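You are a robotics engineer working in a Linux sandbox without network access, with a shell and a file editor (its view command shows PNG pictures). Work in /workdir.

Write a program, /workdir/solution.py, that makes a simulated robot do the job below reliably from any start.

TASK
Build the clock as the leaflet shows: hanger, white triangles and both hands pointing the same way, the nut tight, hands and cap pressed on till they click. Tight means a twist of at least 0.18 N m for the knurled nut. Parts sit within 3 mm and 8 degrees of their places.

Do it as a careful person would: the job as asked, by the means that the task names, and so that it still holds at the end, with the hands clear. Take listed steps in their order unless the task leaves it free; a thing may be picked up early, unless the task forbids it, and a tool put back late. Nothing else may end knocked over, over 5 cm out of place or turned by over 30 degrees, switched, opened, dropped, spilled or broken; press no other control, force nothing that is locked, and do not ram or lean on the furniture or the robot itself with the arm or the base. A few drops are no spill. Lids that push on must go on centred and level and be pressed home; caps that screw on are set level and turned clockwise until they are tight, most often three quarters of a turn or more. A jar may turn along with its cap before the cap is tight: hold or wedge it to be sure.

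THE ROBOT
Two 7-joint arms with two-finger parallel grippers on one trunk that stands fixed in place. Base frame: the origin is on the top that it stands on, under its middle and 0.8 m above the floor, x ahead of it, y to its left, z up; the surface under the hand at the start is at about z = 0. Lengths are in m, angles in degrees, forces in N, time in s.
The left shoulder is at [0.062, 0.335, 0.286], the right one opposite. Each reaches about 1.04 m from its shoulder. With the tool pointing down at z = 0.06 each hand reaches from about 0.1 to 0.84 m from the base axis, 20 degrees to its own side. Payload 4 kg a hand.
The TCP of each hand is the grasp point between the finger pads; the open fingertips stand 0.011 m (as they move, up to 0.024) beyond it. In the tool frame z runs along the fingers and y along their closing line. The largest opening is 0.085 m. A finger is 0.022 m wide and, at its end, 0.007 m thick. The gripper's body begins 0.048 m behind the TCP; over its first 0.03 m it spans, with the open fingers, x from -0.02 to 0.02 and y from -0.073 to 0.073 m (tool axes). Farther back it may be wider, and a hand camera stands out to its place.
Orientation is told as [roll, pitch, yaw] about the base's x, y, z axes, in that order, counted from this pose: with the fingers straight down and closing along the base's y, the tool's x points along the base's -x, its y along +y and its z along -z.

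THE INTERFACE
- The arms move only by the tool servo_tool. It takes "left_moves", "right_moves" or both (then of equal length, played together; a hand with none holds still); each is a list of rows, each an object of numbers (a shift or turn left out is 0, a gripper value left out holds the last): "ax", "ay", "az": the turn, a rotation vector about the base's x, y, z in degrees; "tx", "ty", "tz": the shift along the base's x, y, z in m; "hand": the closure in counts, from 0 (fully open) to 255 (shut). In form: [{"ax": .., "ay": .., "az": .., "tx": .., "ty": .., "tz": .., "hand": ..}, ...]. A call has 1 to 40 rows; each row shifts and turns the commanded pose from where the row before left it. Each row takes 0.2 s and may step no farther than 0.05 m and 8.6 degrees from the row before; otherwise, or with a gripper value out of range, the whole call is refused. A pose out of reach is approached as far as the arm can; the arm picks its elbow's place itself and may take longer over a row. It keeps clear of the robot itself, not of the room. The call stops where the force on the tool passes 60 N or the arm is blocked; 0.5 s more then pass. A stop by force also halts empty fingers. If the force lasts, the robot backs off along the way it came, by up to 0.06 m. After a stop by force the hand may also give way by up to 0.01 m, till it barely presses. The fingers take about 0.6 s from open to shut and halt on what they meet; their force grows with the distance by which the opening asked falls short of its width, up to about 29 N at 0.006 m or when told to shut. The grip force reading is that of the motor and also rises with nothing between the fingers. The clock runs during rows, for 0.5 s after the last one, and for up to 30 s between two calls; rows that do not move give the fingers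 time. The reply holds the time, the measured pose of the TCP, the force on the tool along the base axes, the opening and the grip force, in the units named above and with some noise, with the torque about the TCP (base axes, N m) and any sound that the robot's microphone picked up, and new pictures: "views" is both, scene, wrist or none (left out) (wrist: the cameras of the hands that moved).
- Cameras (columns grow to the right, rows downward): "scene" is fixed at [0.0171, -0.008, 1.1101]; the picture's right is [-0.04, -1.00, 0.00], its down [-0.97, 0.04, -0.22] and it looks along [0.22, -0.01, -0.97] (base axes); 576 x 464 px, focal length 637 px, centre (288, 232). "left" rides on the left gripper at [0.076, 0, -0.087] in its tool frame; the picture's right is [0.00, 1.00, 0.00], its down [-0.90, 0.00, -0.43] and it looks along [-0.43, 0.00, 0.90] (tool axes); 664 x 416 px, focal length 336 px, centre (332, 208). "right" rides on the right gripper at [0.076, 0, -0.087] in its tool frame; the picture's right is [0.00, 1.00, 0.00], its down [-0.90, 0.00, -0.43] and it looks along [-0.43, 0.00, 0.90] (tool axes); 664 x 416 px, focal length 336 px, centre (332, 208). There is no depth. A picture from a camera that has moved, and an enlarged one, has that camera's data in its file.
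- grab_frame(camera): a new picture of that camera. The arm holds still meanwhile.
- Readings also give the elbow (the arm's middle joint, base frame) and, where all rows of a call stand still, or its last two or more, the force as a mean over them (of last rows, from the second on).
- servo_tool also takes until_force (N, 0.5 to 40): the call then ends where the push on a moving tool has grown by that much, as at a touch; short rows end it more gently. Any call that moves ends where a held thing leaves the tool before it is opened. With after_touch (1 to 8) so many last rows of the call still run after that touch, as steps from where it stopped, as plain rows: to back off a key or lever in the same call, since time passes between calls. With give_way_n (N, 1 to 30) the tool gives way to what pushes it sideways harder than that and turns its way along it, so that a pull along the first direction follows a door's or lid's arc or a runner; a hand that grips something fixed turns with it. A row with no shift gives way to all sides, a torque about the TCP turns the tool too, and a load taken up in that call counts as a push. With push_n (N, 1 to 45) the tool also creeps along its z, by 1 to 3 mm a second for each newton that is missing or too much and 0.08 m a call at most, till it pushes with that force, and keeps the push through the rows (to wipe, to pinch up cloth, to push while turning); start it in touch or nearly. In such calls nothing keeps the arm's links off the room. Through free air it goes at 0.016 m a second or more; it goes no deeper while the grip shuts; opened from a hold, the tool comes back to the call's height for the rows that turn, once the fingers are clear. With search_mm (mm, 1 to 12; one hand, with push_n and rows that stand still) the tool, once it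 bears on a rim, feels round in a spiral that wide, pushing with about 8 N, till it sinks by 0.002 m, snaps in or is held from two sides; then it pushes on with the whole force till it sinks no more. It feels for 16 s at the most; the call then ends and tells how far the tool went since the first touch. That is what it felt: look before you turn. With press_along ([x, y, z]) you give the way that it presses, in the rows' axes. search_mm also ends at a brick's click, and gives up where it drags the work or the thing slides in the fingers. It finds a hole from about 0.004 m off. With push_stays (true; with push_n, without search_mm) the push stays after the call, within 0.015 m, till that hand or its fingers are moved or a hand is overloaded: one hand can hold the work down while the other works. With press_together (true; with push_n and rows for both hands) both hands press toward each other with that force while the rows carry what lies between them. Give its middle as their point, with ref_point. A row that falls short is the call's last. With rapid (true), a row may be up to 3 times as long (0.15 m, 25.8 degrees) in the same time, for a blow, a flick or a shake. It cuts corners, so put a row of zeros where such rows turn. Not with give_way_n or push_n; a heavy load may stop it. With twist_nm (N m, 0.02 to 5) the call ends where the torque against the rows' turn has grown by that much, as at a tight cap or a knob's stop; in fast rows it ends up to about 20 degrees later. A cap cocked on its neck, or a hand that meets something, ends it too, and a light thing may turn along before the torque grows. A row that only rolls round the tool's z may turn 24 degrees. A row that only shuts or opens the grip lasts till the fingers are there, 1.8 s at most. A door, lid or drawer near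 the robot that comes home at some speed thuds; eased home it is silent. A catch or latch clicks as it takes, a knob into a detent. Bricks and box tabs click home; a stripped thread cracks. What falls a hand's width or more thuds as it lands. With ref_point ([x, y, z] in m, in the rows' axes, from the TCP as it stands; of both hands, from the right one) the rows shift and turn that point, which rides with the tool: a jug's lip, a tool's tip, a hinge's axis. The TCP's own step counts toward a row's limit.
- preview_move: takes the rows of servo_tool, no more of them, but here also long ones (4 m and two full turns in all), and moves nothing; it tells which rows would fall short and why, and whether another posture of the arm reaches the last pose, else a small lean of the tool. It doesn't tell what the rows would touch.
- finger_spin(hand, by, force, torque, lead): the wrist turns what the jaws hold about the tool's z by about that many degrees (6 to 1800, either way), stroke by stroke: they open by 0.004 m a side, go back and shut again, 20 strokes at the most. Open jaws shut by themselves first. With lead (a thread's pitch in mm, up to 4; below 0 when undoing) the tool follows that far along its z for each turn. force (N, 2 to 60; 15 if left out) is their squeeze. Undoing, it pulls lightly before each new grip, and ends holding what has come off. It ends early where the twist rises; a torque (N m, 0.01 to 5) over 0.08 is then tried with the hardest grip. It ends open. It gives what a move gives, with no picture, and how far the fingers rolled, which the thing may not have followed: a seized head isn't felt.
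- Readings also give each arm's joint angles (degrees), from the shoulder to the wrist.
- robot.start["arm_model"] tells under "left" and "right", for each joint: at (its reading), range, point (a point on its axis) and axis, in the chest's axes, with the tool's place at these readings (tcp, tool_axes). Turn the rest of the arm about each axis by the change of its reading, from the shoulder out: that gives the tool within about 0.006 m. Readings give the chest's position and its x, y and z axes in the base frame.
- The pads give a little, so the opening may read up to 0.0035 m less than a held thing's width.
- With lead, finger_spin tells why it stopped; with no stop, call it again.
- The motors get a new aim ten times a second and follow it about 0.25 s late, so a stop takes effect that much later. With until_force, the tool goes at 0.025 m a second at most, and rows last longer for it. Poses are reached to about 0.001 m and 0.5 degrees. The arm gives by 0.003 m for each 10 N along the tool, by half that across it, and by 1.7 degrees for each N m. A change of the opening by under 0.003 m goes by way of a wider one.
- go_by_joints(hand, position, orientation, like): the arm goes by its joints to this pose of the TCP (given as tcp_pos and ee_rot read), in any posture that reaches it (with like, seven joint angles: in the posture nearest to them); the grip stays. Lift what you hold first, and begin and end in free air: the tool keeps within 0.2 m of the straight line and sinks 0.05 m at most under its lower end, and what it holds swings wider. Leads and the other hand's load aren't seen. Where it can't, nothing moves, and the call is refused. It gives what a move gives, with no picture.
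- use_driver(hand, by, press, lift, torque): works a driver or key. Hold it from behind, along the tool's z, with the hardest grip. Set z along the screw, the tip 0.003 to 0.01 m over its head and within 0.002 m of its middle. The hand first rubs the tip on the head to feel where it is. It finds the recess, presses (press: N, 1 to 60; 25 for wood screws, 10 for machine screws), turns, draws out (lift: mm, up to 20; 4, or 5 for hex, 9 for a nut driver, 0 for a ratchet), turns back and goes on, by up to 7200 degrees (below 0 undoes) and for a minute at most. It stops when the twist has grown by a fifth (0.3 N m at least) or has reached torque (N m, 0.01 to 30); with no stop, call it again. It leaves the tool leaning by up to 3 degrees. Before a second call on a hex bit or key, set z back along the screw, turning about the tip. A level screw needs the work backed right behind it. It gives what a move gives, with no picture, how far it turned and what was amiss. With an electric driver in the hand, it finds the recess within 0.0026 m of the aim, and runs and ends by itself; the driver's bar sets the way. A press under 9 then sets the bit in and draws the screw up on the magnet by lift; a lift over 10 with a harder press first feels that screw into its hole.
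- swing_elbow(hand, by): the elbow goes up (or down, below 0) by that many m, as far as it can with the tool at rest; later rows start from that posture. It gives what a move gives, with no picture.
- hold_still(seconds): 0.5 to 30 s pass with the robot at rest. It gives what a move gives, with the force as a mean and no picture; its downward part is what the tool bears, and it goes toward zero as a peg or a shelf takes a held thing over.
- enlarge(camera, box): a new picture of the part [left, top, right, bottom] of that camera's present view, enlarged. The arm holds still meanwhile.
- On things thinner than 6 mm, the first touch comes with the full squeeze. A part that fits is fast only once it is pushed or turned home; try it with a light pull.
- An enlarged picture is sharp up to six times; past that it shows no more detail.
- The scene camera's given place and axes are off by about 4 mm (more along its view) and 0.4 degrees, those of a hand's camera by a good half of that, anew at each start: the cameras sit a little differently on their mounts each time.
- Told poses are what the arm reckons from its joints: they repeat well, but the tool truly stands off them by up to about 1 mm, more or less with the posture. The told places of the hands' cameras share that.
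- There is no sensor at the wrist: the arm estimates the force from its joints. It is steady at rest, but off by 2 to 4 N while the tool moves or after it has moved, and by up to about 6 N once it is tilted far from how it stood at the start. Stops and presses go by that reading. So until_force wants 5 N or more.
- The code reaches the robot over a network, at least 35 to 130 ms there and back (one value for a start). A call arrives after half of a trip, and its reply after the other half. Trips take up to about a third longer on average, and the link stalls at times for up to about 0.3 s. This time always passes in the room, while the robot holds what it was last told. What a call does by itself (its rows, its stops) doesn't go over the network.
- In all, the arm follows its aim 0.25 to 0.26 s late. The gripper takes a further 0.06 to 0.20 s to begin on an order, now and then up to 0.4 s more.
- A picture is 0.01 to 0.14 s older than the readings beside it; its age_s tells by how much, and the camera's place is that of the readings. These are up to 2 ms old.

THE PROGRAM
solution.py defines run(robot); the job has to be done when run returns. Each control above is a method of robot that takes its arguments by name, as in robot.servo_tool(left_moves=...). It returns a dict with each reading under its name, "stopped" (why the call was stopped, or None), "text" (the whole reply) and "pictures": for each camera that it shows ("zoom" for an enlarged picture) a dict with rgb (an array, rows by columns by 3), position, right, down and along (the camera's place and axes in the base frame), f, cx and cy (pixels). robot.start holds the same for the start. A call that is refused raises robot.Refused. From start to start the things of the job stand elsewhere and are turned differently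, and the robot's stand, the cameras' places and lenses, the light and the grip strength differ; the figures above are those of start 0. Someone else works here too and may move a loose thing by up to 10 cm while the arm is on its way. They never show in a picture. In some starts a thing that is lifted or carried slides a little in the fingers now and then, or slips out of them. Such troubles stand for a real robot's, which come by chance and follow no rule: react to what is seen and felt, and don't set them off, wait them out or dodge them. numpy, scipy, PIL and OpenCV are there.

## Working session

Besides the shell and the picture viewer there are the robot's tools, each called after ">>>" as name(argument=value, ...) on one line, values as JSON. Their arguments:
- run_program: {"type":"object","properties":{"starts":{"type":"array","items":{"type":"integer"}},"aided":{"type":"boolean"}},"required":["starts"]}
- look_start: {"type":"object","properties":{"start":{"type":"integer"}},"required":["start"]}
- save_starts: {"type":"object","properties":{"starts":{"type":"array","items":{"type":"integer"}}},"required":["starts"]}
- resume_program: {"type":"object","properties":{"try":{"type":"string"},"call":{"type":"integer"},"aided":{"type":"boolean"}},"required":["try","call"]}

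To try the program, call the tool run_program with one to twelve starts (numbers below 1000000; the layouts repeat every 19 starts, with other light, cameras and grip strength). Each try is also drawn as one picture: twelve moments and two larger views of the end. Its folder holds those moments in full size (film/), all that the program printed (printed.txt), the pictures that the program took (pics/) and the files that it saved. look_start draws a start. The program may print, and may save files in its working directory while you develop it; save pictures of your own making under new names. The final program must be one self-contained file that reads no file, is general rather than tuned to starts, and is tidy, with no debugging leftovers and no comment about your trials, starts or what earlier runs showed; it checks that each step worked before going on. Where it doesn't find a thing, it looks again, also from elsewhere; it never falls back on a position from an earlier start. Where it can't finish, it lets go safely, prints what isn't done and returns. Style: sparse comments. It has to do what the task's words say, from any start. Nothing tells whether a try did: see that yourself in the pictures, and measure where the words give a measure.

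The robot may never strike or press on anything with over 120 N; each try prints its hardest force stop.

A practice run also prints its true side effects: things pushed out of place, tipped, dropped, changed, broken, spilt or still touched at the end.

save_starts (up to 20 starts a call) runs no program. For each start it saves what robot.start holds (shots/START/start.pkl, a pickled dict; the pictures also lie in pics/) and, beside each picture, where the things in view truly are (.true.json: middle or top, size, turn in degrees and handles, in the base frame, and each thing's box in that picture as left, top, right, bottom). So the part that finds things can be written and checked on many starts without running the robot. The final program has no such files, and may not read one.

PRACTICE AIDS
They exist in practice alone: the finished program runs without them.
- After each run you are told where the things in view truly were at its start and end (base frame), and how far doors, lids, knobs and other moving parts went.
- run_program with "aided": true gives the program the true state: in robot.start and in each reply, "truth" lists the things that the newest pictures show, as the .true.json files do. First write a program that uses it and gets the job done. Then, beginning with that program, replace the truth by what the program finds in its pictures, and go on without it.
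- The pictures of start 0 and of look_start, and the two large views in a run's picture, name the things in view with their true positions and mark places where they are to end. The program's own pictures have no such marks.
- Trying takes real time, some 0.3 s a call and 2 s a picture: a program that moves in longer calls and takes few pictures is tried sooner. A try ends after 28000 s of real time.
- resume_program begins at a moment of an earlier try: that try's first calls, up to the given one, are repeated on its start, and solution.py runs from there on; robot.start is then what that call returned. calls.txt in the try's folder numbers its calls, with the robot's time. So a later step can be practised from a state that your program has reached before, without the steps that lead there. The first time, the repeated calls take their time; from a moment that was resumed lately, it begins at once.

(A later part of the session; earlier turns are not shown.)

```bash
cd /workdir; wc -l src/*.py solution.py; cat src/f_job.py
```

```text
    88 src/a_base.py
   345 src/b_fit.py
   187 src/b_kit.py
   266 src/c_arm.py
   348 src/d_bench.py
   462 src/e_hands.py
   651 src/f_job.py
  2299 solution.py
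  4646 total

# ---------------------------------------------------------------- the job

SEATS = {HANGER: MOVEMENT_TOP, RUBBER: .055, STEEL: FACE_TOP, NUT: .074, HOUR: .0772, MINUTE: .088, CAP: .0985}
TIGHT_SPOTS = {STUD: FACE_TOP, HOUR: HOUR_SHAFT_TOP, MINUTE: SHAFT_TOP, CAP: SHAFT_TOP}
FLAT, CLICKING = (HANGER, RUBBER, STEEL), (HOUR, MINUTE, CAP)
NUT_TWIST, ENOUGH_TWIST, PRESS = .3, .21, 16
NUDGES = [(0, 0), (1, 0), (-1, 0), (0, 1), (0, -1), (1.8, 0), (-1.8, 0), (1, 1.3), (-1, -1.3), (-1, 1.3), (1, -1.3)]


def evened(shifts, across):
    """Gives both hands the same shift along the line between them, so that their squeeze stays as it is."""
    common = np.mean([shift @ across for shift in shifts.values()])
    return {arm: shift + across * (common - shift @ across) for arm, shift in shifts.items()}


class Builder(Hands):
    def __init__(self, robot):
        super().__init__(robot)
        self.shaft = {}
        self.target = MOVEMENT

    def steps(self):
        return [('finding the parts', self.survey),
                ('hanger', lambda: self.stack(HANGER)),
                ('rubber washer', lambda: self.stack(RUBBER)),
                ('clearing round the movement', self.clear_the_way),
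                ('face', self.fit_face),
                ('steel washer', lambda: self.stack(STEEL)),
                ('knurled nut', lambda: self.stack(NUT)),
                ('tightening the nut', self.tighten),
                ('squaring the face', self.square_face),
                *((f'stud {i + 1}', lambda hole=hole: self.plug(hole)) for i, hole in enumerate(STUD_HOLES)),
                ('hour hand', lambda: self.stack(HOUR)),
                ('minute hand', lambda: self.stack(MINUTE)),
                ('cap', lambda: self.stack(CAP)),
                ('last check', self.inspect)]

    # getting to know the bench

    def survey(self):
        self.link.move_together({arm: (at_height(arm.p, max(arm.p[2], .36)), arm.R) for arm in self.arms})
        for arm in self.arms:
            self.use(arm)
            self.bench = self.bench or Bench(self.find_movement(arm))
            self.calibrate(arm, self.bench.frame)
            if arm is self.arms[0]:
                self.bench = Bench(self.shaft[arm])
            arm.obstacles = [self.bench.leaflet]
            for x, yaw, lean in ((.17, 0, 8), (.39, 180, 0)):
                if self.perch(arm, vec(x, .19 * arm.side, .335), [yaw], lean):
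                    self.bench.clutter.carve(self.scan(arm, LOOSE), self.bench.board)
        for part in self.bench.parts: print('  part', part.kind.name, part.pose.p.round(4), round(part.pose.tilt), round(part.support, 2))  #dbg

    def find_movement(self, arm):
        for x, y, yaw in ((.37, 0, 180), (.37, .15, 180), (.37, -.12, 180), (.27, .1, 0), (.3, -.1, 0)):
            if not self.perch(arm, vec(x, y, .335), [yaw]):
                continue
            view = self.look(arm)
            for p in sorted(blobs(view, ['dark'], (1200, 5500), (.04, .1), MOVEMENT_TOP), key=lambda p: abs(p[1])):
                close = self.look(arm, p, .11)
                spins = [Pose(p, turn(Z, a)) for a in range(0, 360, 6)]
                fit = refine([close], MOVEMENT, sweep(close, MOVEMENT, spins, .02, .001)[0][1], (9, 9, 9, .3, .3, 5))
                print(f'   movement {p.round(3)} {fit.pose.p.round(3)} s{fit.support:.2f}')  #dbg
                if fit.support > .55 and fit.gain > 25:
                    return Pose(at_height(fit.pose.p, 0), fit.pose.upright().R)
        raise Failed('the movement is nowhere to be seen')

    def calibrate(self, arm, frame):
        """Learns how the camera sits on the hand, from views of the movement from opposite sides and from above."""
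        top = frame @ Pose(MOVEMENT_TOP * Z)
        views, poses = [], []
        for turned in (0, 25, -25):
            for back, yaw in ((.07, 180), (0, 180), (0, 0)):
                R = frame.R @ tool(yaw + turned)
                p = top.p + .105 * Z - back * R[:, 0]
                if self.travel(arm, p, R):
                    self.link.call('hold_still', seconds=1)
                    at_rest = arm.pose
                    view = self.look(arm, top(vec(.008, 0, .012)), .078)
                    arm.brackets.append(at_rest.inverse() @ view.told)
                    fit = refine([view], MOVEMENT, sweep(view, MOVEMENT, [top], .014)[0][1], (12, 12, 12, .3, .3, 5))
                    if fit.support > .5:
                        views.append(view)
                        poses.append(fit.pose)
            if len(views) >= 3:
                arm.mount, top = calibrate(views, MOVEMENT, poses)
                self.shaft[arm] = Pose(at_height(top.p, 0), top.R)
                print('  mount', (arm.mount * [1e3, 1e3, 1e3, 1, 1, 1]).round(2), top.p.round(4), round(top.yaw, 2), [(b.p * 1e3).round(1) for b in arm.brackets])  #dbg
                return
        raise Failed(f'the {arm.name} camera cannot make out the movement')

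    def clear_the_way(self):
        """Moves the loose parts that the face would put out of reach."""
        home = self.bench.seat(FACE_BOTTOM)
        for stand in self.stands(home.p)[:2]:
            self.scan_from(stand, LOOSE)
        for _ in range(12):
            covered = next((part for part in self.bench.parts if not part.placed and part.kind in LOOSE
                            and not self.stays_in_reach(part, home)), None)
            if covered is None:
                return
            self.move_aside(covered)

    def stays_in_reach(self, part, face):
        beside = block(face, 0, 0, .072, .105, -1, 1, True).distance(part.middle[None])[0]
        if not .012 < beside < .06:
            return beside > .012
        now, later = (plan_grasp(self.bench, self.arms, part, face=pose) for pose in (self.bench.face, face))
        return now is None or later is not None and later.cost < now.cost + 2

    # putting parts in their places

    def stack(self, kind):
        """Puts a part over the shaft."""
        if kind in (HOUR, MINUTE):
            self.check_studs()
        self.install(kind, self.bench.seat(SEATS[kind]), lambda arm: self.see_shaft(arm) @ Pose(SEATS[kind] * Z))
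        if kind in (HOUR, MINUTE):
            self.target = shaft_above(SEATS[kind] + kind.height, hub=True)

    def see_shaft(self, arm):
        """Finds the shaft near where it was, or else farther off."""
        top, bare = self.shaft[arm] @ Pose(MOVEMENT_TOP * Z), self.target is MOVEMENT
        for radius in (.008, .025):
            view = self.look(arm, top.p + (.025 if bare else .04) * Z, (.059 if bare else .024) + 2 * radius)
            near = top
            for within in (radius, radius / 4):
                near = sweep(view, self.target, [near], within, .0003)[0][1]
            starts = [Pose(near.p + .0004 * vec(*nudge, 0), near.R) for nudge in NUDGES[:5]]
            fit = max((refine([view], self.target, start, (3, 3, .1, 0, 0, 2 * bare), (.6, .4, .25, .2))
                       for start in starts), key=lambda f: f.gain)
            print(f'   shaft {((fit.pose.p - top.p) * 1e3).round(2)} yaw {fit.pose.yaw:.2f} s{fit.support:.2f}')  #dbg
            DEBUG('shaft', view, self.target, fit)  #dbg
            if fit.support > .46:
                self.move_shaft(arm, fit.pose)
                break
        return self.shaft[arm]

    def move_shaft(self, arm, top):
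        """The movement has play in its cradle and the board can slide, so the newest sight of the shaft holds."""
        change = Pose(at_height(top.p, 0), top.R) @ self.shaft[arm].inverse()
        self.shaft = {a: change @ pose for a, pose in self.shaft.items()}
        self.bench.frame = Pose(change(self.bench.frame.p), self.bench.frame.R)

    def plug(self, hole):
        def sight(arm):
            guess = self.bench.face @ Pose(hole)
            return self.see_hole(arm, self.bench.face, hole) or guess

        self.install(STUD, self.bench.face @ Pose(hole), sight)

    def install(self, kind, goal, sight):
        for _ in range(7):
            try:
                arm, held = self.fetch(kind, goal)
                spin = self.best_spin(arm, kind, held, goal)
                place = goal @ spin @ held.inverse()
                above = place.p + (SHAFT_TOP + .014 - goal.p[2]) * Z
                aside = place.R @ vec(-.05, .03 * bool(kind.length), 0)
                if not any(self.travel(arm, above + share * aside, place.R) for share in (1, .5)):
                    self.set_down(arm, kind, held)
                    continue
                goal = sight(arm)
                self.link.sounds.clear()
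                if self.insert(arm, kind, held, goal @ spin) and self.confirm(arm, kind, goal):
                    return
            except Slipped:
                self.recover(kind)
                if kind in CLICKING:
                    self.check_studs()
        raise Failed(f'the {kind.name} would not go into its place')

    def best_spin(self, arm, kind, held, goal):
        """How a round part is best turned about its axis for putting it in."""
        solids, options = self.bench.things(), []
        for spin in range(0, 360, 360 if kind.length else 15):
            spin = Pose(0 * Z, turn(Z, spin))
            place = goal @ spin @ held.inverse()
            cost = sum(effort(arm, place.p + d, place.R)[0] for d in (0 * Z, .05 * Z - .05 * place.R[:, 0]))
            cost += min(5, crowding(self.bench, solids, Pose(place.p + .005 * Z, place.R), kind.width + .008, goal.p))
            if kind is NUT:
                cost += abs(wrap(place.yaw - self.first_stroke(arm))) / 20
            options.append((cost, spin))
        return min(options, key=lambda o: o[0])[1]

    def insert(self, arm, kind, held, goal):
        """Lowers the held part and lets go; if it catches, tries again a little to one side.
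        False if it had to be set down instead."""
        entry = TIGHT_SPOTS.get(kind, BUSH_TOP)
        for tries, nudge in enumerate(NUDGES):
            held = self.in_hand(arm, kind, held)
            place = goal @ held.inverse()
            tips = held.local(tip_length(kind.width) * Z)
            corner = tips[2] - .011 * abs(held.axis[0]) - .014 * abs(held.axis[1])
            if (angle(-place.axis, Z) > 16 or abs(tips[0]) > .012 or tips[2] > kind.grip[1] + .001
                    or (corner if kind is STUD else tips[2]) < kind.tips - .004):
                break
            p = place.p + place.R @ vec(*nudge, 0) / 1000
            if not tries:
                self.line_up(arm, kind, Pose(p, place.R), goal)
            self.check_grip(arm)
            lowest = p[2] + max(0, -tips[2]) * (kind in (HANGER, STEEL))
            threaded = creep({arm: Pose(p + (entry + .0015 - goal.p[2]) * Z, place.R)})
            if threaded:
                off = arm.p - p  #dbg
                threaded = arm.stir_down(np.clip(corner - .0018, .003, .005) if kind is STUD else .005, .0008)
                print(f'   stir from {(off[:2] * 1e3).round(2)} to {(arm.p - p + goal.p - entry * Z)[2] * 1e3:.1f} F {arm.force} gap {arm.gap} corner {corner * 1e3:.1f} {threaded}')  #dbg
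                if threaded and kind in (HOUR, MINUTE):
                    self.point(arm, kind, held, goal)
                if kind is not STUD:
                    way = arm.aim[2] - lowest
                    arm.touch_down(-(way + .002) * Z, expected=way - .0015)
            short = arm.p[2] - lowest
            print(f'   insert {nudge} short {short * 1e3:.1f} rise {(lowest - p[2]) * 1e3:.1f} off {((arm.p - p)[:2] * 1e3).round(2)} F {arm.force} gap {arm.gap} {self.link.sounds}')  #dbg
            down = threaded if kind is STUD else short < .0025  # a push on a stud would tip the clock
            if kind in CLICKING and (down or self.clicked(kind)):
                self.press_on(arm, kind, p[2])
            elif down and kind is NUT and angle(-place.axis, Z) < 3:
                self.spin_nut(arm, 360)
            hung = kind in FLAT and short + goal.p[2] < BUSH_TOP + .005 and tries >= (kind is not RUBBER) * 2
            if down or hung or self.clicked(kind) or arm.gap < arm.least_gap:
                self.let_go(arm, kind.width + .009, at_height(arm.aim, .15))
                return True
            arm.line(at_height(arm.aim, p[2] + entry + .009 - goal.p[2]), step=.001 if kind is STUD else .01)
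        hole = (arm.pose @ held).p
        if kind in FLAT and tries and hole[2] < SHAFT_TOP - .003:
            self.let_go(arm, kind.width + .009, at_height(arm.aim, .15))
            return True
        arm.line(at_height(arm.aim, max(arm.aim[2], place.p[2] + SHAFT_TOP + .014 - goal.p[2])))
        self.set_down(arm, kind, held)
        return False

    def line_up(self, arm, kind, place, goal):
        """Brings the part over its place; a stud goes in from outside if the minute hand is in its way."""
        blades = [s for part in self.bench.parts if part.placed and part.kind is MINUTE for s in part.solids()]
        aside = .016 * self.bench.frame.R[:, 0] * (distance(blades, at_height(goal.p, SEATS[MINUTE])[None])[0] < .007)
        arm.line(at_height(place.p + aside * (kind is STUD), arm.aim[2]), place.R)
        arm.trim()
        if kind is STUD and norm(aside):
            arm.line(at_height(arm.aim, place.p[2] + FACE_TOP + .003 - goal.p[2]), step=.01)
            arm.shift(-aside, step=.005)
        elif TIGHT_SPOTS.get(kind, BUSH_TOP) < SHAFT_TOP and kind is not STUD:
            creep({arm: Pose(place.p + (SHAFT_TOP + .008 - goal.p[2]) * Z, place.R)}, steps=[0])

    def point(self, arm, kind, held, goal):
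        """Turns a clock hand on the shaft to point the right way, while it still can: once clicked it is fixed."""
        for _ in range(3):
            held = self.in_hand(arm, kind, held, lifted=False)
            hand = arm.pose @ held
            error = wrap(goal.yaw - hand.yaw)
            print(f'   pointing off by {error:.1f}')  #dbg
            if abs(error) < 1.5:
                return
            arm.line(hand.p + turn(Z, error) @ (arm.aim - hand.p), turn(Z, error) @ arm.aim_R)

    def clicked(self, kind):
        return kind in CLICKING and any('snap' in sound or 'click' in sound for sound in self.link.sounds)

    def press_on(self, arm, kind, seat):
        """Presses until the part clicks. The push stays: a clock that is lifted and dropped throws its studs."""
        level = min(arm.p[2], seat)
        arm.trim()
        for depth in (.0015, .003, .0045):
            arm.line(at_height(arm.aim, level - depth), step=.001)
            print(f'   press {depth} at {(arm.p[2] - seat) * 1e3:.1f} F {arm.force} {self.link.sounds}')  #dbg
            if self.clicked(kind):
                return

    def press_home(self, arm, kind, pose):
        """Presses with the fingertips on top of a part that is on the shaft, then eases off."""
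< truncated lines 281-374 >
...rm.set_gap(.085)
            self.see_face(arm)
            empty = STUD_HOLES
            for yaws in ((35, -35, 145, 215), (90, -90), (180, 0)):
                if empty and self.perch(arm, at_height(bench.frame.p, .19), bench.frame.yaw + vec(*yaws)):
                    empty = [hole for hole in empty if not self.seated(arm, STUD, bench.face @ Pose(hole))]
            if not empty:
                return
            for hole in empty:
                bench.parts = [part for part in bench.parts if norm(part.pose.p - bench.face(hole)) > .01]
            for hole in empty:
                self.plug(hole)
        raise Failed('a stud will not stay in its hole')

    def inspect(self):
        self.check_studs()
        pointing = {part.kind.name: part.pose for part in self.bench.parts if part.kind.length}
        for name, pose in (pointing | {'face': self.bench.face}).items():
            if abs(error := wrap(pose.yaw - self.bench.frame.yaw)) > 8:
                raise Failed(f'the {name} points {error:.0f} degrees off')

    # the face

    def see_face(self, arm):
        """Finds the face from above, first near where it was and then farther off."""
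        bench = self.bench
        for height, span, radius, spins in ((.24, .19, .015, range(-18, 19, 3)), (.36, .5, .13, range(0, 360, 6))):
            if not self.perch(arm, at_height(bench.face.p, height), bench.frame.yaw + vec(0, 180, 25, 155)):
                continue
            view = self.look(arm, bench.face.p, span)
            levels = [bench.face.p[2]] if radius < .1 else (FACE_BOTTOM, BOARD_TOP)
            fits = []
            for z in levels:
                poses = [Pose(at_height(bench.face.p, z), turn(Z, bench.face.yaw + a)) for a in spins]
                fits += [refine([view], FACE, pose, (5, 5, .2, .1, .1, 4), (3, 2, 1.5, 1, .6, .5))
                         for _, pose in sweep(view, FACE, poses, radius, .001 + radius / 80)[:3]]
            fit = max(fits, key=lambda f: f.gain)
            print(f'  face {fit.pose.p.round(4)} yaw {fit.pose.yaw:.2f} s{fit.support:.2f}')  #dbg
            DEBUG('face', view, FACE, fit)  #dbg
            if fit.support > .6:
                bench.face = fit.pose.upright()
                if self.target is not MOVEMENT and norm((bench.face.p - self.shaft[arm].p)[:2]) > .004:
                    self.move_shaft(arm, Pose(bench.face.p, self.shaft[arm].R))
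                return bench.face
        raise Failed('the face is nowhere to be seen')

    def clasp_pose(self, arm, face, out=0.0):
        """The half-open fingers as a V round one end of the face."""
        low = max(face.p[2] - .007, BOARD_TOP + .001) + tip_length(.04)
        return Pose(at_height(face(vec(0, arm.side * (.112 + out), 0)), low), face.R @ tool(-90 * arm.side))

    def see_hole(self, arm, face, hole):
        """The pose of one of the face's stud holes, or None if it isn't near where it should be."""
        guess, patch = face @ Pose(hole), face_patch(hole)
        view = self.look(arm, guess.p + .006 * Z, .055)
        near = refine([view], patch, sweep(view, patch, [guess], .008, .0004)[0][1], (2, 2, .1, 0, 0, .5))
        fit = refine([view], HOLE, near.pose, (1, 1, .1, 0, 0, 0), (.5, .4, .3, .2))
        print(f'   hole {arm.name} {((near.pose.p - guess.p) * 1e3).round(2)} s{near.support:.2f} {((fit.pose.p - near.pose.p) * 1e3).round(2)} s{fit.support:.2f}')  #dbg
        DEBUG('hole', view, patch, Fit(fit.pose, fit.support))  #dbg
        return None if near.support < .45 else fit.pose if fit.support > .6 else near.pose

    def fit_face(self):
        bench = self.bench
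        for _ in range(4):
            face = self.see_face(self.use(self.arms[0]))
            home = bench.seat(FACE_BOTTOM)
            if norm(face.p - home.p) < .003 and abs(wrap(face.yaw - home.yaw)) < 15:
                self.target = shaft_above(.075)
                return
            if self.clasp(face):
                self.carry_face(face)
        raise Failed('the face would not go onto the shaft')

    def clasp(self, face):
        for arm in self.arms:
            arm.set_gap(.04)
            wide = self.clasp_pose(arm, face, .009)
            if not self.travel(arm, at_height(wide.p, .14), wide.R):
                raise Failed('the face lies where the two hands cannot clasp it')
        ends = {arm: self.see_hole(arm, face, .088 * arm.side * Y) for arm in self.arms}
        if not all(ends.values()):
            return False
        own = {arm: Pose(face.p + (end.p - face(.088 * arm.side * Y)) * (1, 1, 0), face.R) for arm, end in ends.items()}
        creep({arm: self.clasp_pose(arm, own[arm], .009) for arm in own}, steps=(.022, 0))
        before = {arm: arm.force for arm in own}
        for squeeze in (.003, .004, .005, .006):
            poses = {arm: self.clasp_pose(arm, own[arm], -squeeze) for arm in own}
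            self.link.move_together({arm: (pose.p, pose.R) for arm, pose in poses.items()}, .003)
            force = np.mean([arm.side * (arm.force - before[arm]) @ face.R[:, 1] for arm in own])
            print(f'   squeeze {squeeze} {force:.1f}', [arm.force - before[arm] for arm in own])  #dbg
            if force > 8:
                break
        return True

    def move_face(self, face, to):
        """Takes the clasped face from one pose to another, turning it in small steps."""
        swing = wrap(to.yaw - face.yaw)
        stops = [Pose(face.p + t * (to.p - face.p), turn(Z, t * swing) @ face.R)
                 for t in np.linspace(0, 1, math.ceil(abs(swing) / 8) + 2)]
        for before, stop in zip(stops, stops[1:]):
            change = stop @ before.inverse()
            self.link.move_together({arm: (change(arm.aim), change.R @ arm.aim_R) for arm in self.arms}, .02)
        return to

    def unclasp(self):
        outward = {arm: arm.aim + .014 * arm.aim_R[:, 0] for arm in self.arms}
        self.link.move_together({arm: (p, arm.aim_R) for arm, p in outward.items()}, .004)
        self.link.move_together({arm: (at_height(p, .16), arm.aim_R) for arm, p in outward.items()})

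    def carry_face(self, face):
        arms, grip_z = self.arms, np.mean([arm.p[2] for arm in self.arms]) - face.p[2]
        home = self.bench.seat(SHAFT_TOP + .009)
        for stop in (Pose(at_height(face.p, home.p[2]), face.R), home):
            face = self.move_face(face, stop)
        across, shifts = home.R[:, 1], {}
        for arm in arms:
            end = self.see_hole(arm, face, .088 * arm.side * Y) or face @ Pose(.088 * arm.side * Y)
            shifts[arm] = (self.shaft[arm].p + .088 * arm.side * across - end.p) * (1, 1, 0)
        print('   shifts', [(s * 1e3).round(2) for s in shifts.values()])  #dbg
        self.lower_face({arm: arm.p + shift for arm, shift in evened(shifts, across).items()}, across, grip_z)
        self.unclasp()
        self.bench.face = Pose(at_height(home.p, FACE_BOTTOM), home.R)

    def lower_face(self, places, across, grip_z):
        """places: where the hands must be, seen from above, for the face's hole to be over the shaft."""
        def heights(z):
            return {arm: (at_height(arm.aim, z + grip_z), arm.aim_R) for arm in self.arms}

        levels = (SHAFT_TOP + .004, BUSH_TOP + .008, BUSH_TOP + .005, BUSH_TOP + .0015)
        for tries, nudge in enumerate(NUDGES):
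            for z in levels[2 * bool(tries):]:
                errors = {arm: p + vec(*nudge, 0) / 1000 - arm.p for arm, p in places.items()}
                aims = {arm: at_height(arm.aim + .85 * e, z + grip_z) for arm, e in evened(errors, across).items()}
                self.link.move_together({arm: (p, arm.aim_R) for arm, p in aims.items()}, .01)
            for _ in range(2):
                self.link.move_together(heights(FACE_BOTTOM - .002), until_force=6)
                short = np.mean([arm.p[2] for arm in self.arms]) - grip_z - FACE_BOTTOM
                print(f'   lower {nudge} short {short * 1e3:.1f}', [arm.force for arm in self.arms])  #dbg
                if short < .002:
                    return
                if abs(short + FACE_BOTTOM - BUSH_TOP) < .003:
                    break
            self.link.move_together(heights(BUSH_TOP + .008))

    # the nut

    def first_stroke(self, arm):
        """The tool's yaw from which a stroke swings the camera round the side that faces away from the other arm."""
        return self.bench.frame.yaw + (100 if arm.side > 0 else 20)

    def spin_nut(self, arm, by, force=15, twist=NUT_TWIST):
        """Gives the twist at which the nut stalled, or 0 if it still turns."""
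        reply = self.link.call('finger_spin', hand=arm.name, by=by, force=force, torque=twist, lead=1)
        print('   spin', re.findall(r'fingers rolled.*', reply['text'], re.S), arm.p, round(arm.pose.yaw), self.link.sounds[-2:])  #dbg
        arm.sync()
        why = reply['stopped'] or ''
        return twist if 'torque asked' in why else max(map(float, re.findall(r'(\d\.\d+) N m', why)), default=0)

    def brace_pose(self, arm, lean, out, yaw):
        """The open fingers as a V round one end of the face, leaning away from the shaft."""
        face = Pose(at_height(self.shaft[arm].p, FACE_BOTTOM), turn(Z, yaw))
        R = face.R @ tool(-90 * arm.side, -lean)
        corner = face(vec(0, arm.side * (.0918 - .007 * math.tan(math.radians(lean)) + out), -.007))
        return Pose(corner - R @ vec(-.011, 0, tip_length(.07)), R)

    def brace(self, arm, lean):
        """Takes the face as it lies and turns it a little past its place, for the nut will drag it back."""
        arm.set_gap(.07)
        wide, snug = (self.brace_pose(arm, lean, out, self.bench.face.yaw) for out in (.014, -.0015))
        if not (self.travel(arm, wide.p + .075 * Z, wide.R) and arm.line(wide.p) and arm.line(snug.p, step=.002)):
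            raise Failed('the face cannot be held')
        ahead = self.brace_pose(arm, lean, -.0015, self.bench.frame.yaw + 2)
        arm.line(ahead.p, ahead.R, .002)

    def unbrace(self, arm):
        arm.shift(.012 * arm.side * self.bench.face.R[:, 1], step=.004)
        arm.shift(.075 * Z)

    def see_nut(self, arm, nut):
        """From straight above the shaft; the nut's height shows because the camera looks at a slant."""
        foot = self.see_shaft(arm).p
        view = self.look(arm, at_height(foot, nut.middle[2]), .05)
        heights = [Pose(at_height(foot, z)) for z in np.arange(.064, .0791, .001)]
        fit = max((refine([view], NUT.shape, pose, (.5, .5, 2, .2, .2, 0))
                   for _, pose in sweep(view, NUT.shape, heights, .001, .0004)[:3]), key=lambda f: f.gain)
        print(f'   nut {fit.pose.p.round(4)} s{fit.support:.2f}')  #dbg
        DEBUG('nut', view, NUT.shape, fit)  #dbg
        if fit.support > .4:
            nut.pose = fit.pose

    def reach_nut(self, arm, nut):
        arm.set_gap(.036)
        R = tool(self.first_stroke(arm) - 180)
        if not self.travel(arm, at_height(self.shaft[arm].p, .15), R):
            raise Failed('the nut is out of reach')
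        self.see_nut(arm, nut)
        level = nut.pose.p[2] + .002 + tip_length(NUT.width)
        creep({arm: Pose(at_height(self.shaft[arm].p, level), R)}, steps=(.012, .004, 0))

    def choose_holder(self):
        """The farther the holding hand leans away, the more room the other has for its strokes."""
        options = []
        for arm in self.arms:
            for lean in (33, 28, 23, 18, 13):
                pose = self.brace_pose(arm, lean, 0, self.bench.frame.yaw)
                options += [(strain + (33 - lean) / 4 - .5 * arm.parked, arm, lean)
                            for strain, _ in arm.postures(pose.p, pose.R)]
        if not options:
            raise Failed('no hand can hold the face')
        return min(options, key=lambda o: o[0])[1:]

    def screw_down(self, arm):
        """Turns the nut until it stalls and a second try with the hardest grip bears that out.
        Gives the twist, or 0 if it never stalled or the hand strayed off it."""
        stalls, place = [], arm.p
        for _ in range(7):
            twist = self.spin_nut(arm, 1800)
            if norm((arm.p - place)[:2]) > .005 or arm.p[2] > place[2] + .005:
                return 0
            if twist >= ENOUGH_TWIST:
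                stalls.append(twist)
                if len(stalls) > 1 or self.spin_nut(arm, 40, 60, ENOUGH_TWIST):
                    break
            place = at_height(place, max(place[2] - .002, FACE_TOP + .004 + tip_length(NUT.width)))
            if arm.p[2] > place[2] + .001:
                arm.line(at_height(arm.aim, place[2]), step=.003)
        return max(stalls, default=0)

    def tighten(self):
        """One hand keeps the face from turning along while the other spins the nut."""
        nut = next(part for part in self.bench.parts if part.kind is NUT)
        holder, lean = self.choose_holder()
        print('  holder', holder.name, lean)  #dbg
        for _ in range(3):
            arm = self.use(self.other(holder))
            self.see_face(arm)
            self.reach_nut(arm, nut)
            arm.set_gap(NUT.width - NUT.squeeze)
            self.brace(holder, lean)
            twist = self.screw_down(arm)
            self.unbrace(holder)
            arm.line(at_height(arm.aim, .15))
            self.see_nut(arm, nut)
            if twist and nut.pose.p[2] < FACE_TOP + .005:
                print(f'the nut is tight at about {twist} N m')
                return
        raise Failed('the nut would not go tight')

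    def square_face(self):
        """Turns the face back with both hands if the nut has dragged it along."""
        for allowed in (3, 3.5, 4.5, 6):
            face = self.see_face(self.use(self.nearest_arm(self.bench.face.p)))
            error = wrap(face.yaw - self.bench.frame.yaw)
            if abs(error + .7) < allowed:
                return
            if self.clasp(face):
                self.move_face(face, Pose(face.p, turn(Z, -error - np.sign(error)) @ face.R))
                self.unclasp()
        raise Failed('the face will not point the right way')

    def stand_clear(self):
        """Puts down whatever is still held and takes both hands away."""
        for arm in self.arms:
            arm.sync()
            if not arm.parked and arm.p[2] < .16:
                if not len(arm.load):
                    arm.set_gap(arm.gap + .012)
                arm.line(at_height(arm.p, .16))
        for arm in self.arms:
            with suppress(Failed):
                if len(arm.load):
                    self.set_down(arm, *arm.holding)
            with suppress(Failed):
                self.park(arm)


def run(robot):
    builder = Builder(robot)
    steps = builder.steps()
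    for done, (name, step) in enumerate(steps):
        try:
            step()
        except Exception as failure:
            print(f'{failure}; not done:', ', '.join(name for name, _ in steps[done:]))
            break
        print('done:', name)
    builder.stand_clear()
```

```bash
cd /workdir; sed -n 278,380p src/f_job.py
```

```text
            free = arm.force[2]
            for depth in np.arange(.001, .0111, .002):
                arm.line(at_height(arm.aim, top[2] - depth), step=.001)
                print(f'   home {depth:.3f} at {(arm.p[2] - top[2]) * 1e3:.1f} F {arm.force} {self.link.sounds}')  #dbg
                if arm.force[2] - free > PRESS or kind is not CAP and self.clicked(kind):
                    break
            arm.shift((depth + .005) * Z, step=.001)
        arm.line(at_height(arm.aim, .15))
        arm.set_gap(kind.width + .015)

    def seated(self, arm, kind, goal):
        """Looks whether the part lies level and fully down in its place; if so, gives its pose."""
        view = self.look(arm, goal(kind.bulk), .05 + .7 * kind.length)
        fits, spin, play = {}, 4 * bool(kind.length), .9 if kind.thin else .5
        turns = range(-40, 41, 2) if kind in (HOUR, MINUTE) else range(-2 * spin, 2 * spin + 1, 2)
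        for lift in (0, .004, .008, .012, .02) + (-.0015, -.003) * (kind is NUT):
            poses = [Pose(goal.p + lift * Z, goal.R @ turn(Z, a)) for a in turns]
            fits[lift] = refine([view], kind.shape, sweep(view, kind.shape, poses, play / 1000, .0003)[0][1],
                                (play, play, .3, .3, .3, spin), (1, .8, .6, .4, .25, .25))
        lift = max(fits, key=lambda lift: fits[lift].support + .08 * (lift <= 0))
        fit = fits[lift]
        off, askew = goal.local(fit.pose.p), wrap(fit.pose.yaw - goal.yaw)
        print(f'  seated {kind.name} off {(off * 1e3).round(1)} yaw {askew:.1f} tilt {fit.pose.tilt:.1f}', np.round([f.support for f in fits.values()], 2))  #dbg
        DEBUG('seated', view, kind.shape, fit)  #dbg
        down = lift <= .004 * (kind in (STEEL, STUD))
        if down and fit.support > .4 and norm(off[:2]) < .003 and (kind is not HANGER or abs(askew) < 6):
            return fits[min(lift, 0)].pose

    def look_down_on(self, arm, kind, goal):
        """Sees whether a part is seated, if need be from a second side."""
        above = at_height(goal(kind.bulk), max(goal.p[2] + .075, .145))
        arm.line(above + .012 * arm.aim_R[:, 0] * (1, 1, 0))
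        if pose := self.seated(arm, kind, goal):
            return pose
        R = arm.aim_R
        if self.perch(arm, above + .01 * Z, heading(-R[:, 0]) + vec(90, -90)):
            pose = self.seated(arm, kind, goal)
            if not pose:
                self.travel(arm, above, R)
        return pose

    def tamp(self, arm, kind, goal):
        """Works a flat part that hangs on the bush down, with a fingertip on either side of the shaft."""
        arm.set_gap(.0115)
        R = align(arm.aim_R[:, 2], -Z) @ arm.aim_R
        over = at_height(goal.p, BUSH_TOP + kind.height + .003 + tip_length(.0115))
        way = BUSH_TOP + .003 - goal.p[2]
        if self.travel(arm, at_height(over, .16), R):
            for radius in (.0014, .0007, .002):
                creep({arm: Pose(over, R)}, steps=(.012, .006, .003, 0))
                arm.stir_down(.007, radius)
                arm.touch_down(at_height(arm.aim, over[2] - way - .001) - arm.aim, 8)
                print(f'   tamp {radius} short {(arm.p[2] - over[2] + way) * 1e3:.1f} F {arm.force}')  #dbg
                if arm.p[2] < over[2] - way + .003:
                    break
        arm.line(at_height(arm.aim, .15))
        arm.set_gap(kind.width + .015)

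    def confirm(self, arm, kind, goal):
        pose = self.look_down_on(arm, kind, goal)
        if not pose and kind in FLAT:
            self.tamp(arm, kind, goal)
            pose = self.look_down_on(arm, kind, goal)
        if self.clicked(kind):
            pose = pose or goal
        if pose and (kind is CAP or kind in CLICKING and not self.clicked(kind)):
            self.press_home(arm, kind, pose)
            if not self.clicked(kind):
                print(f'the {kind.name} is pressed home, but no click was heard')
            pose = self.look_down_on(arm, kind, goal) or (pose if self.clicked(kind) else None)
        if pose:
            self.note(Part(kind, pose, placed=True))
            return True
        view = self.look(arm, goal(kind.middle) + .008 * Z, .07 + kind.length)
        fit = self.recognise(view, kind, goal(kind.middle) + .008 * Z, .025)
        part = Part(kind, fit.pose, fit.support, views=[view])
        print(f'  lies at {fit.pose.p.round(4)} t{fit.pose.tilt:.0f} s{fit.support:.2f}')  #dbg
        if fit.support > .5 and self.bench.could_rest(part):
            part.placed = kind is NUT and self.bench.on_shaft(part.middle) and part.pose.p[2] < BUSH_TOP
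            self.note(part)
        return part.placed

    def check_studs(self):
        """Puts back any stud that has jumped out of its hole."""
        bench = self.bench
        for _ in range(4):
            arm = self.use(min(self.arms, key=lambda arm: arm.parked))
            arm.set_gap(.085)
            self.see_face(arm)
            empty = STUD_HOLES
            for yaws in ((35, -35, 145, 215), (90, -90), (180, 0)):
                if empty and self.perch(arm, at_height(bench.frame.p, .19), bench.frame.yaw + vec(*yaws)):
                    empty = [hole for hole in empty if not self.seated(arm, STUD, bench.face @ Pose(hole))]
            if not empty:
                return
            for hole in empty:
                bench.parts = [part for part in bench.parts if norm(part.pose.p - bench.face(hole)) > .01]
            for hole in empty:
                self.plug(hole)
        raise Failed('a stud will not stay in its hole')

    def inspect(self):
        self.check_studs()
```

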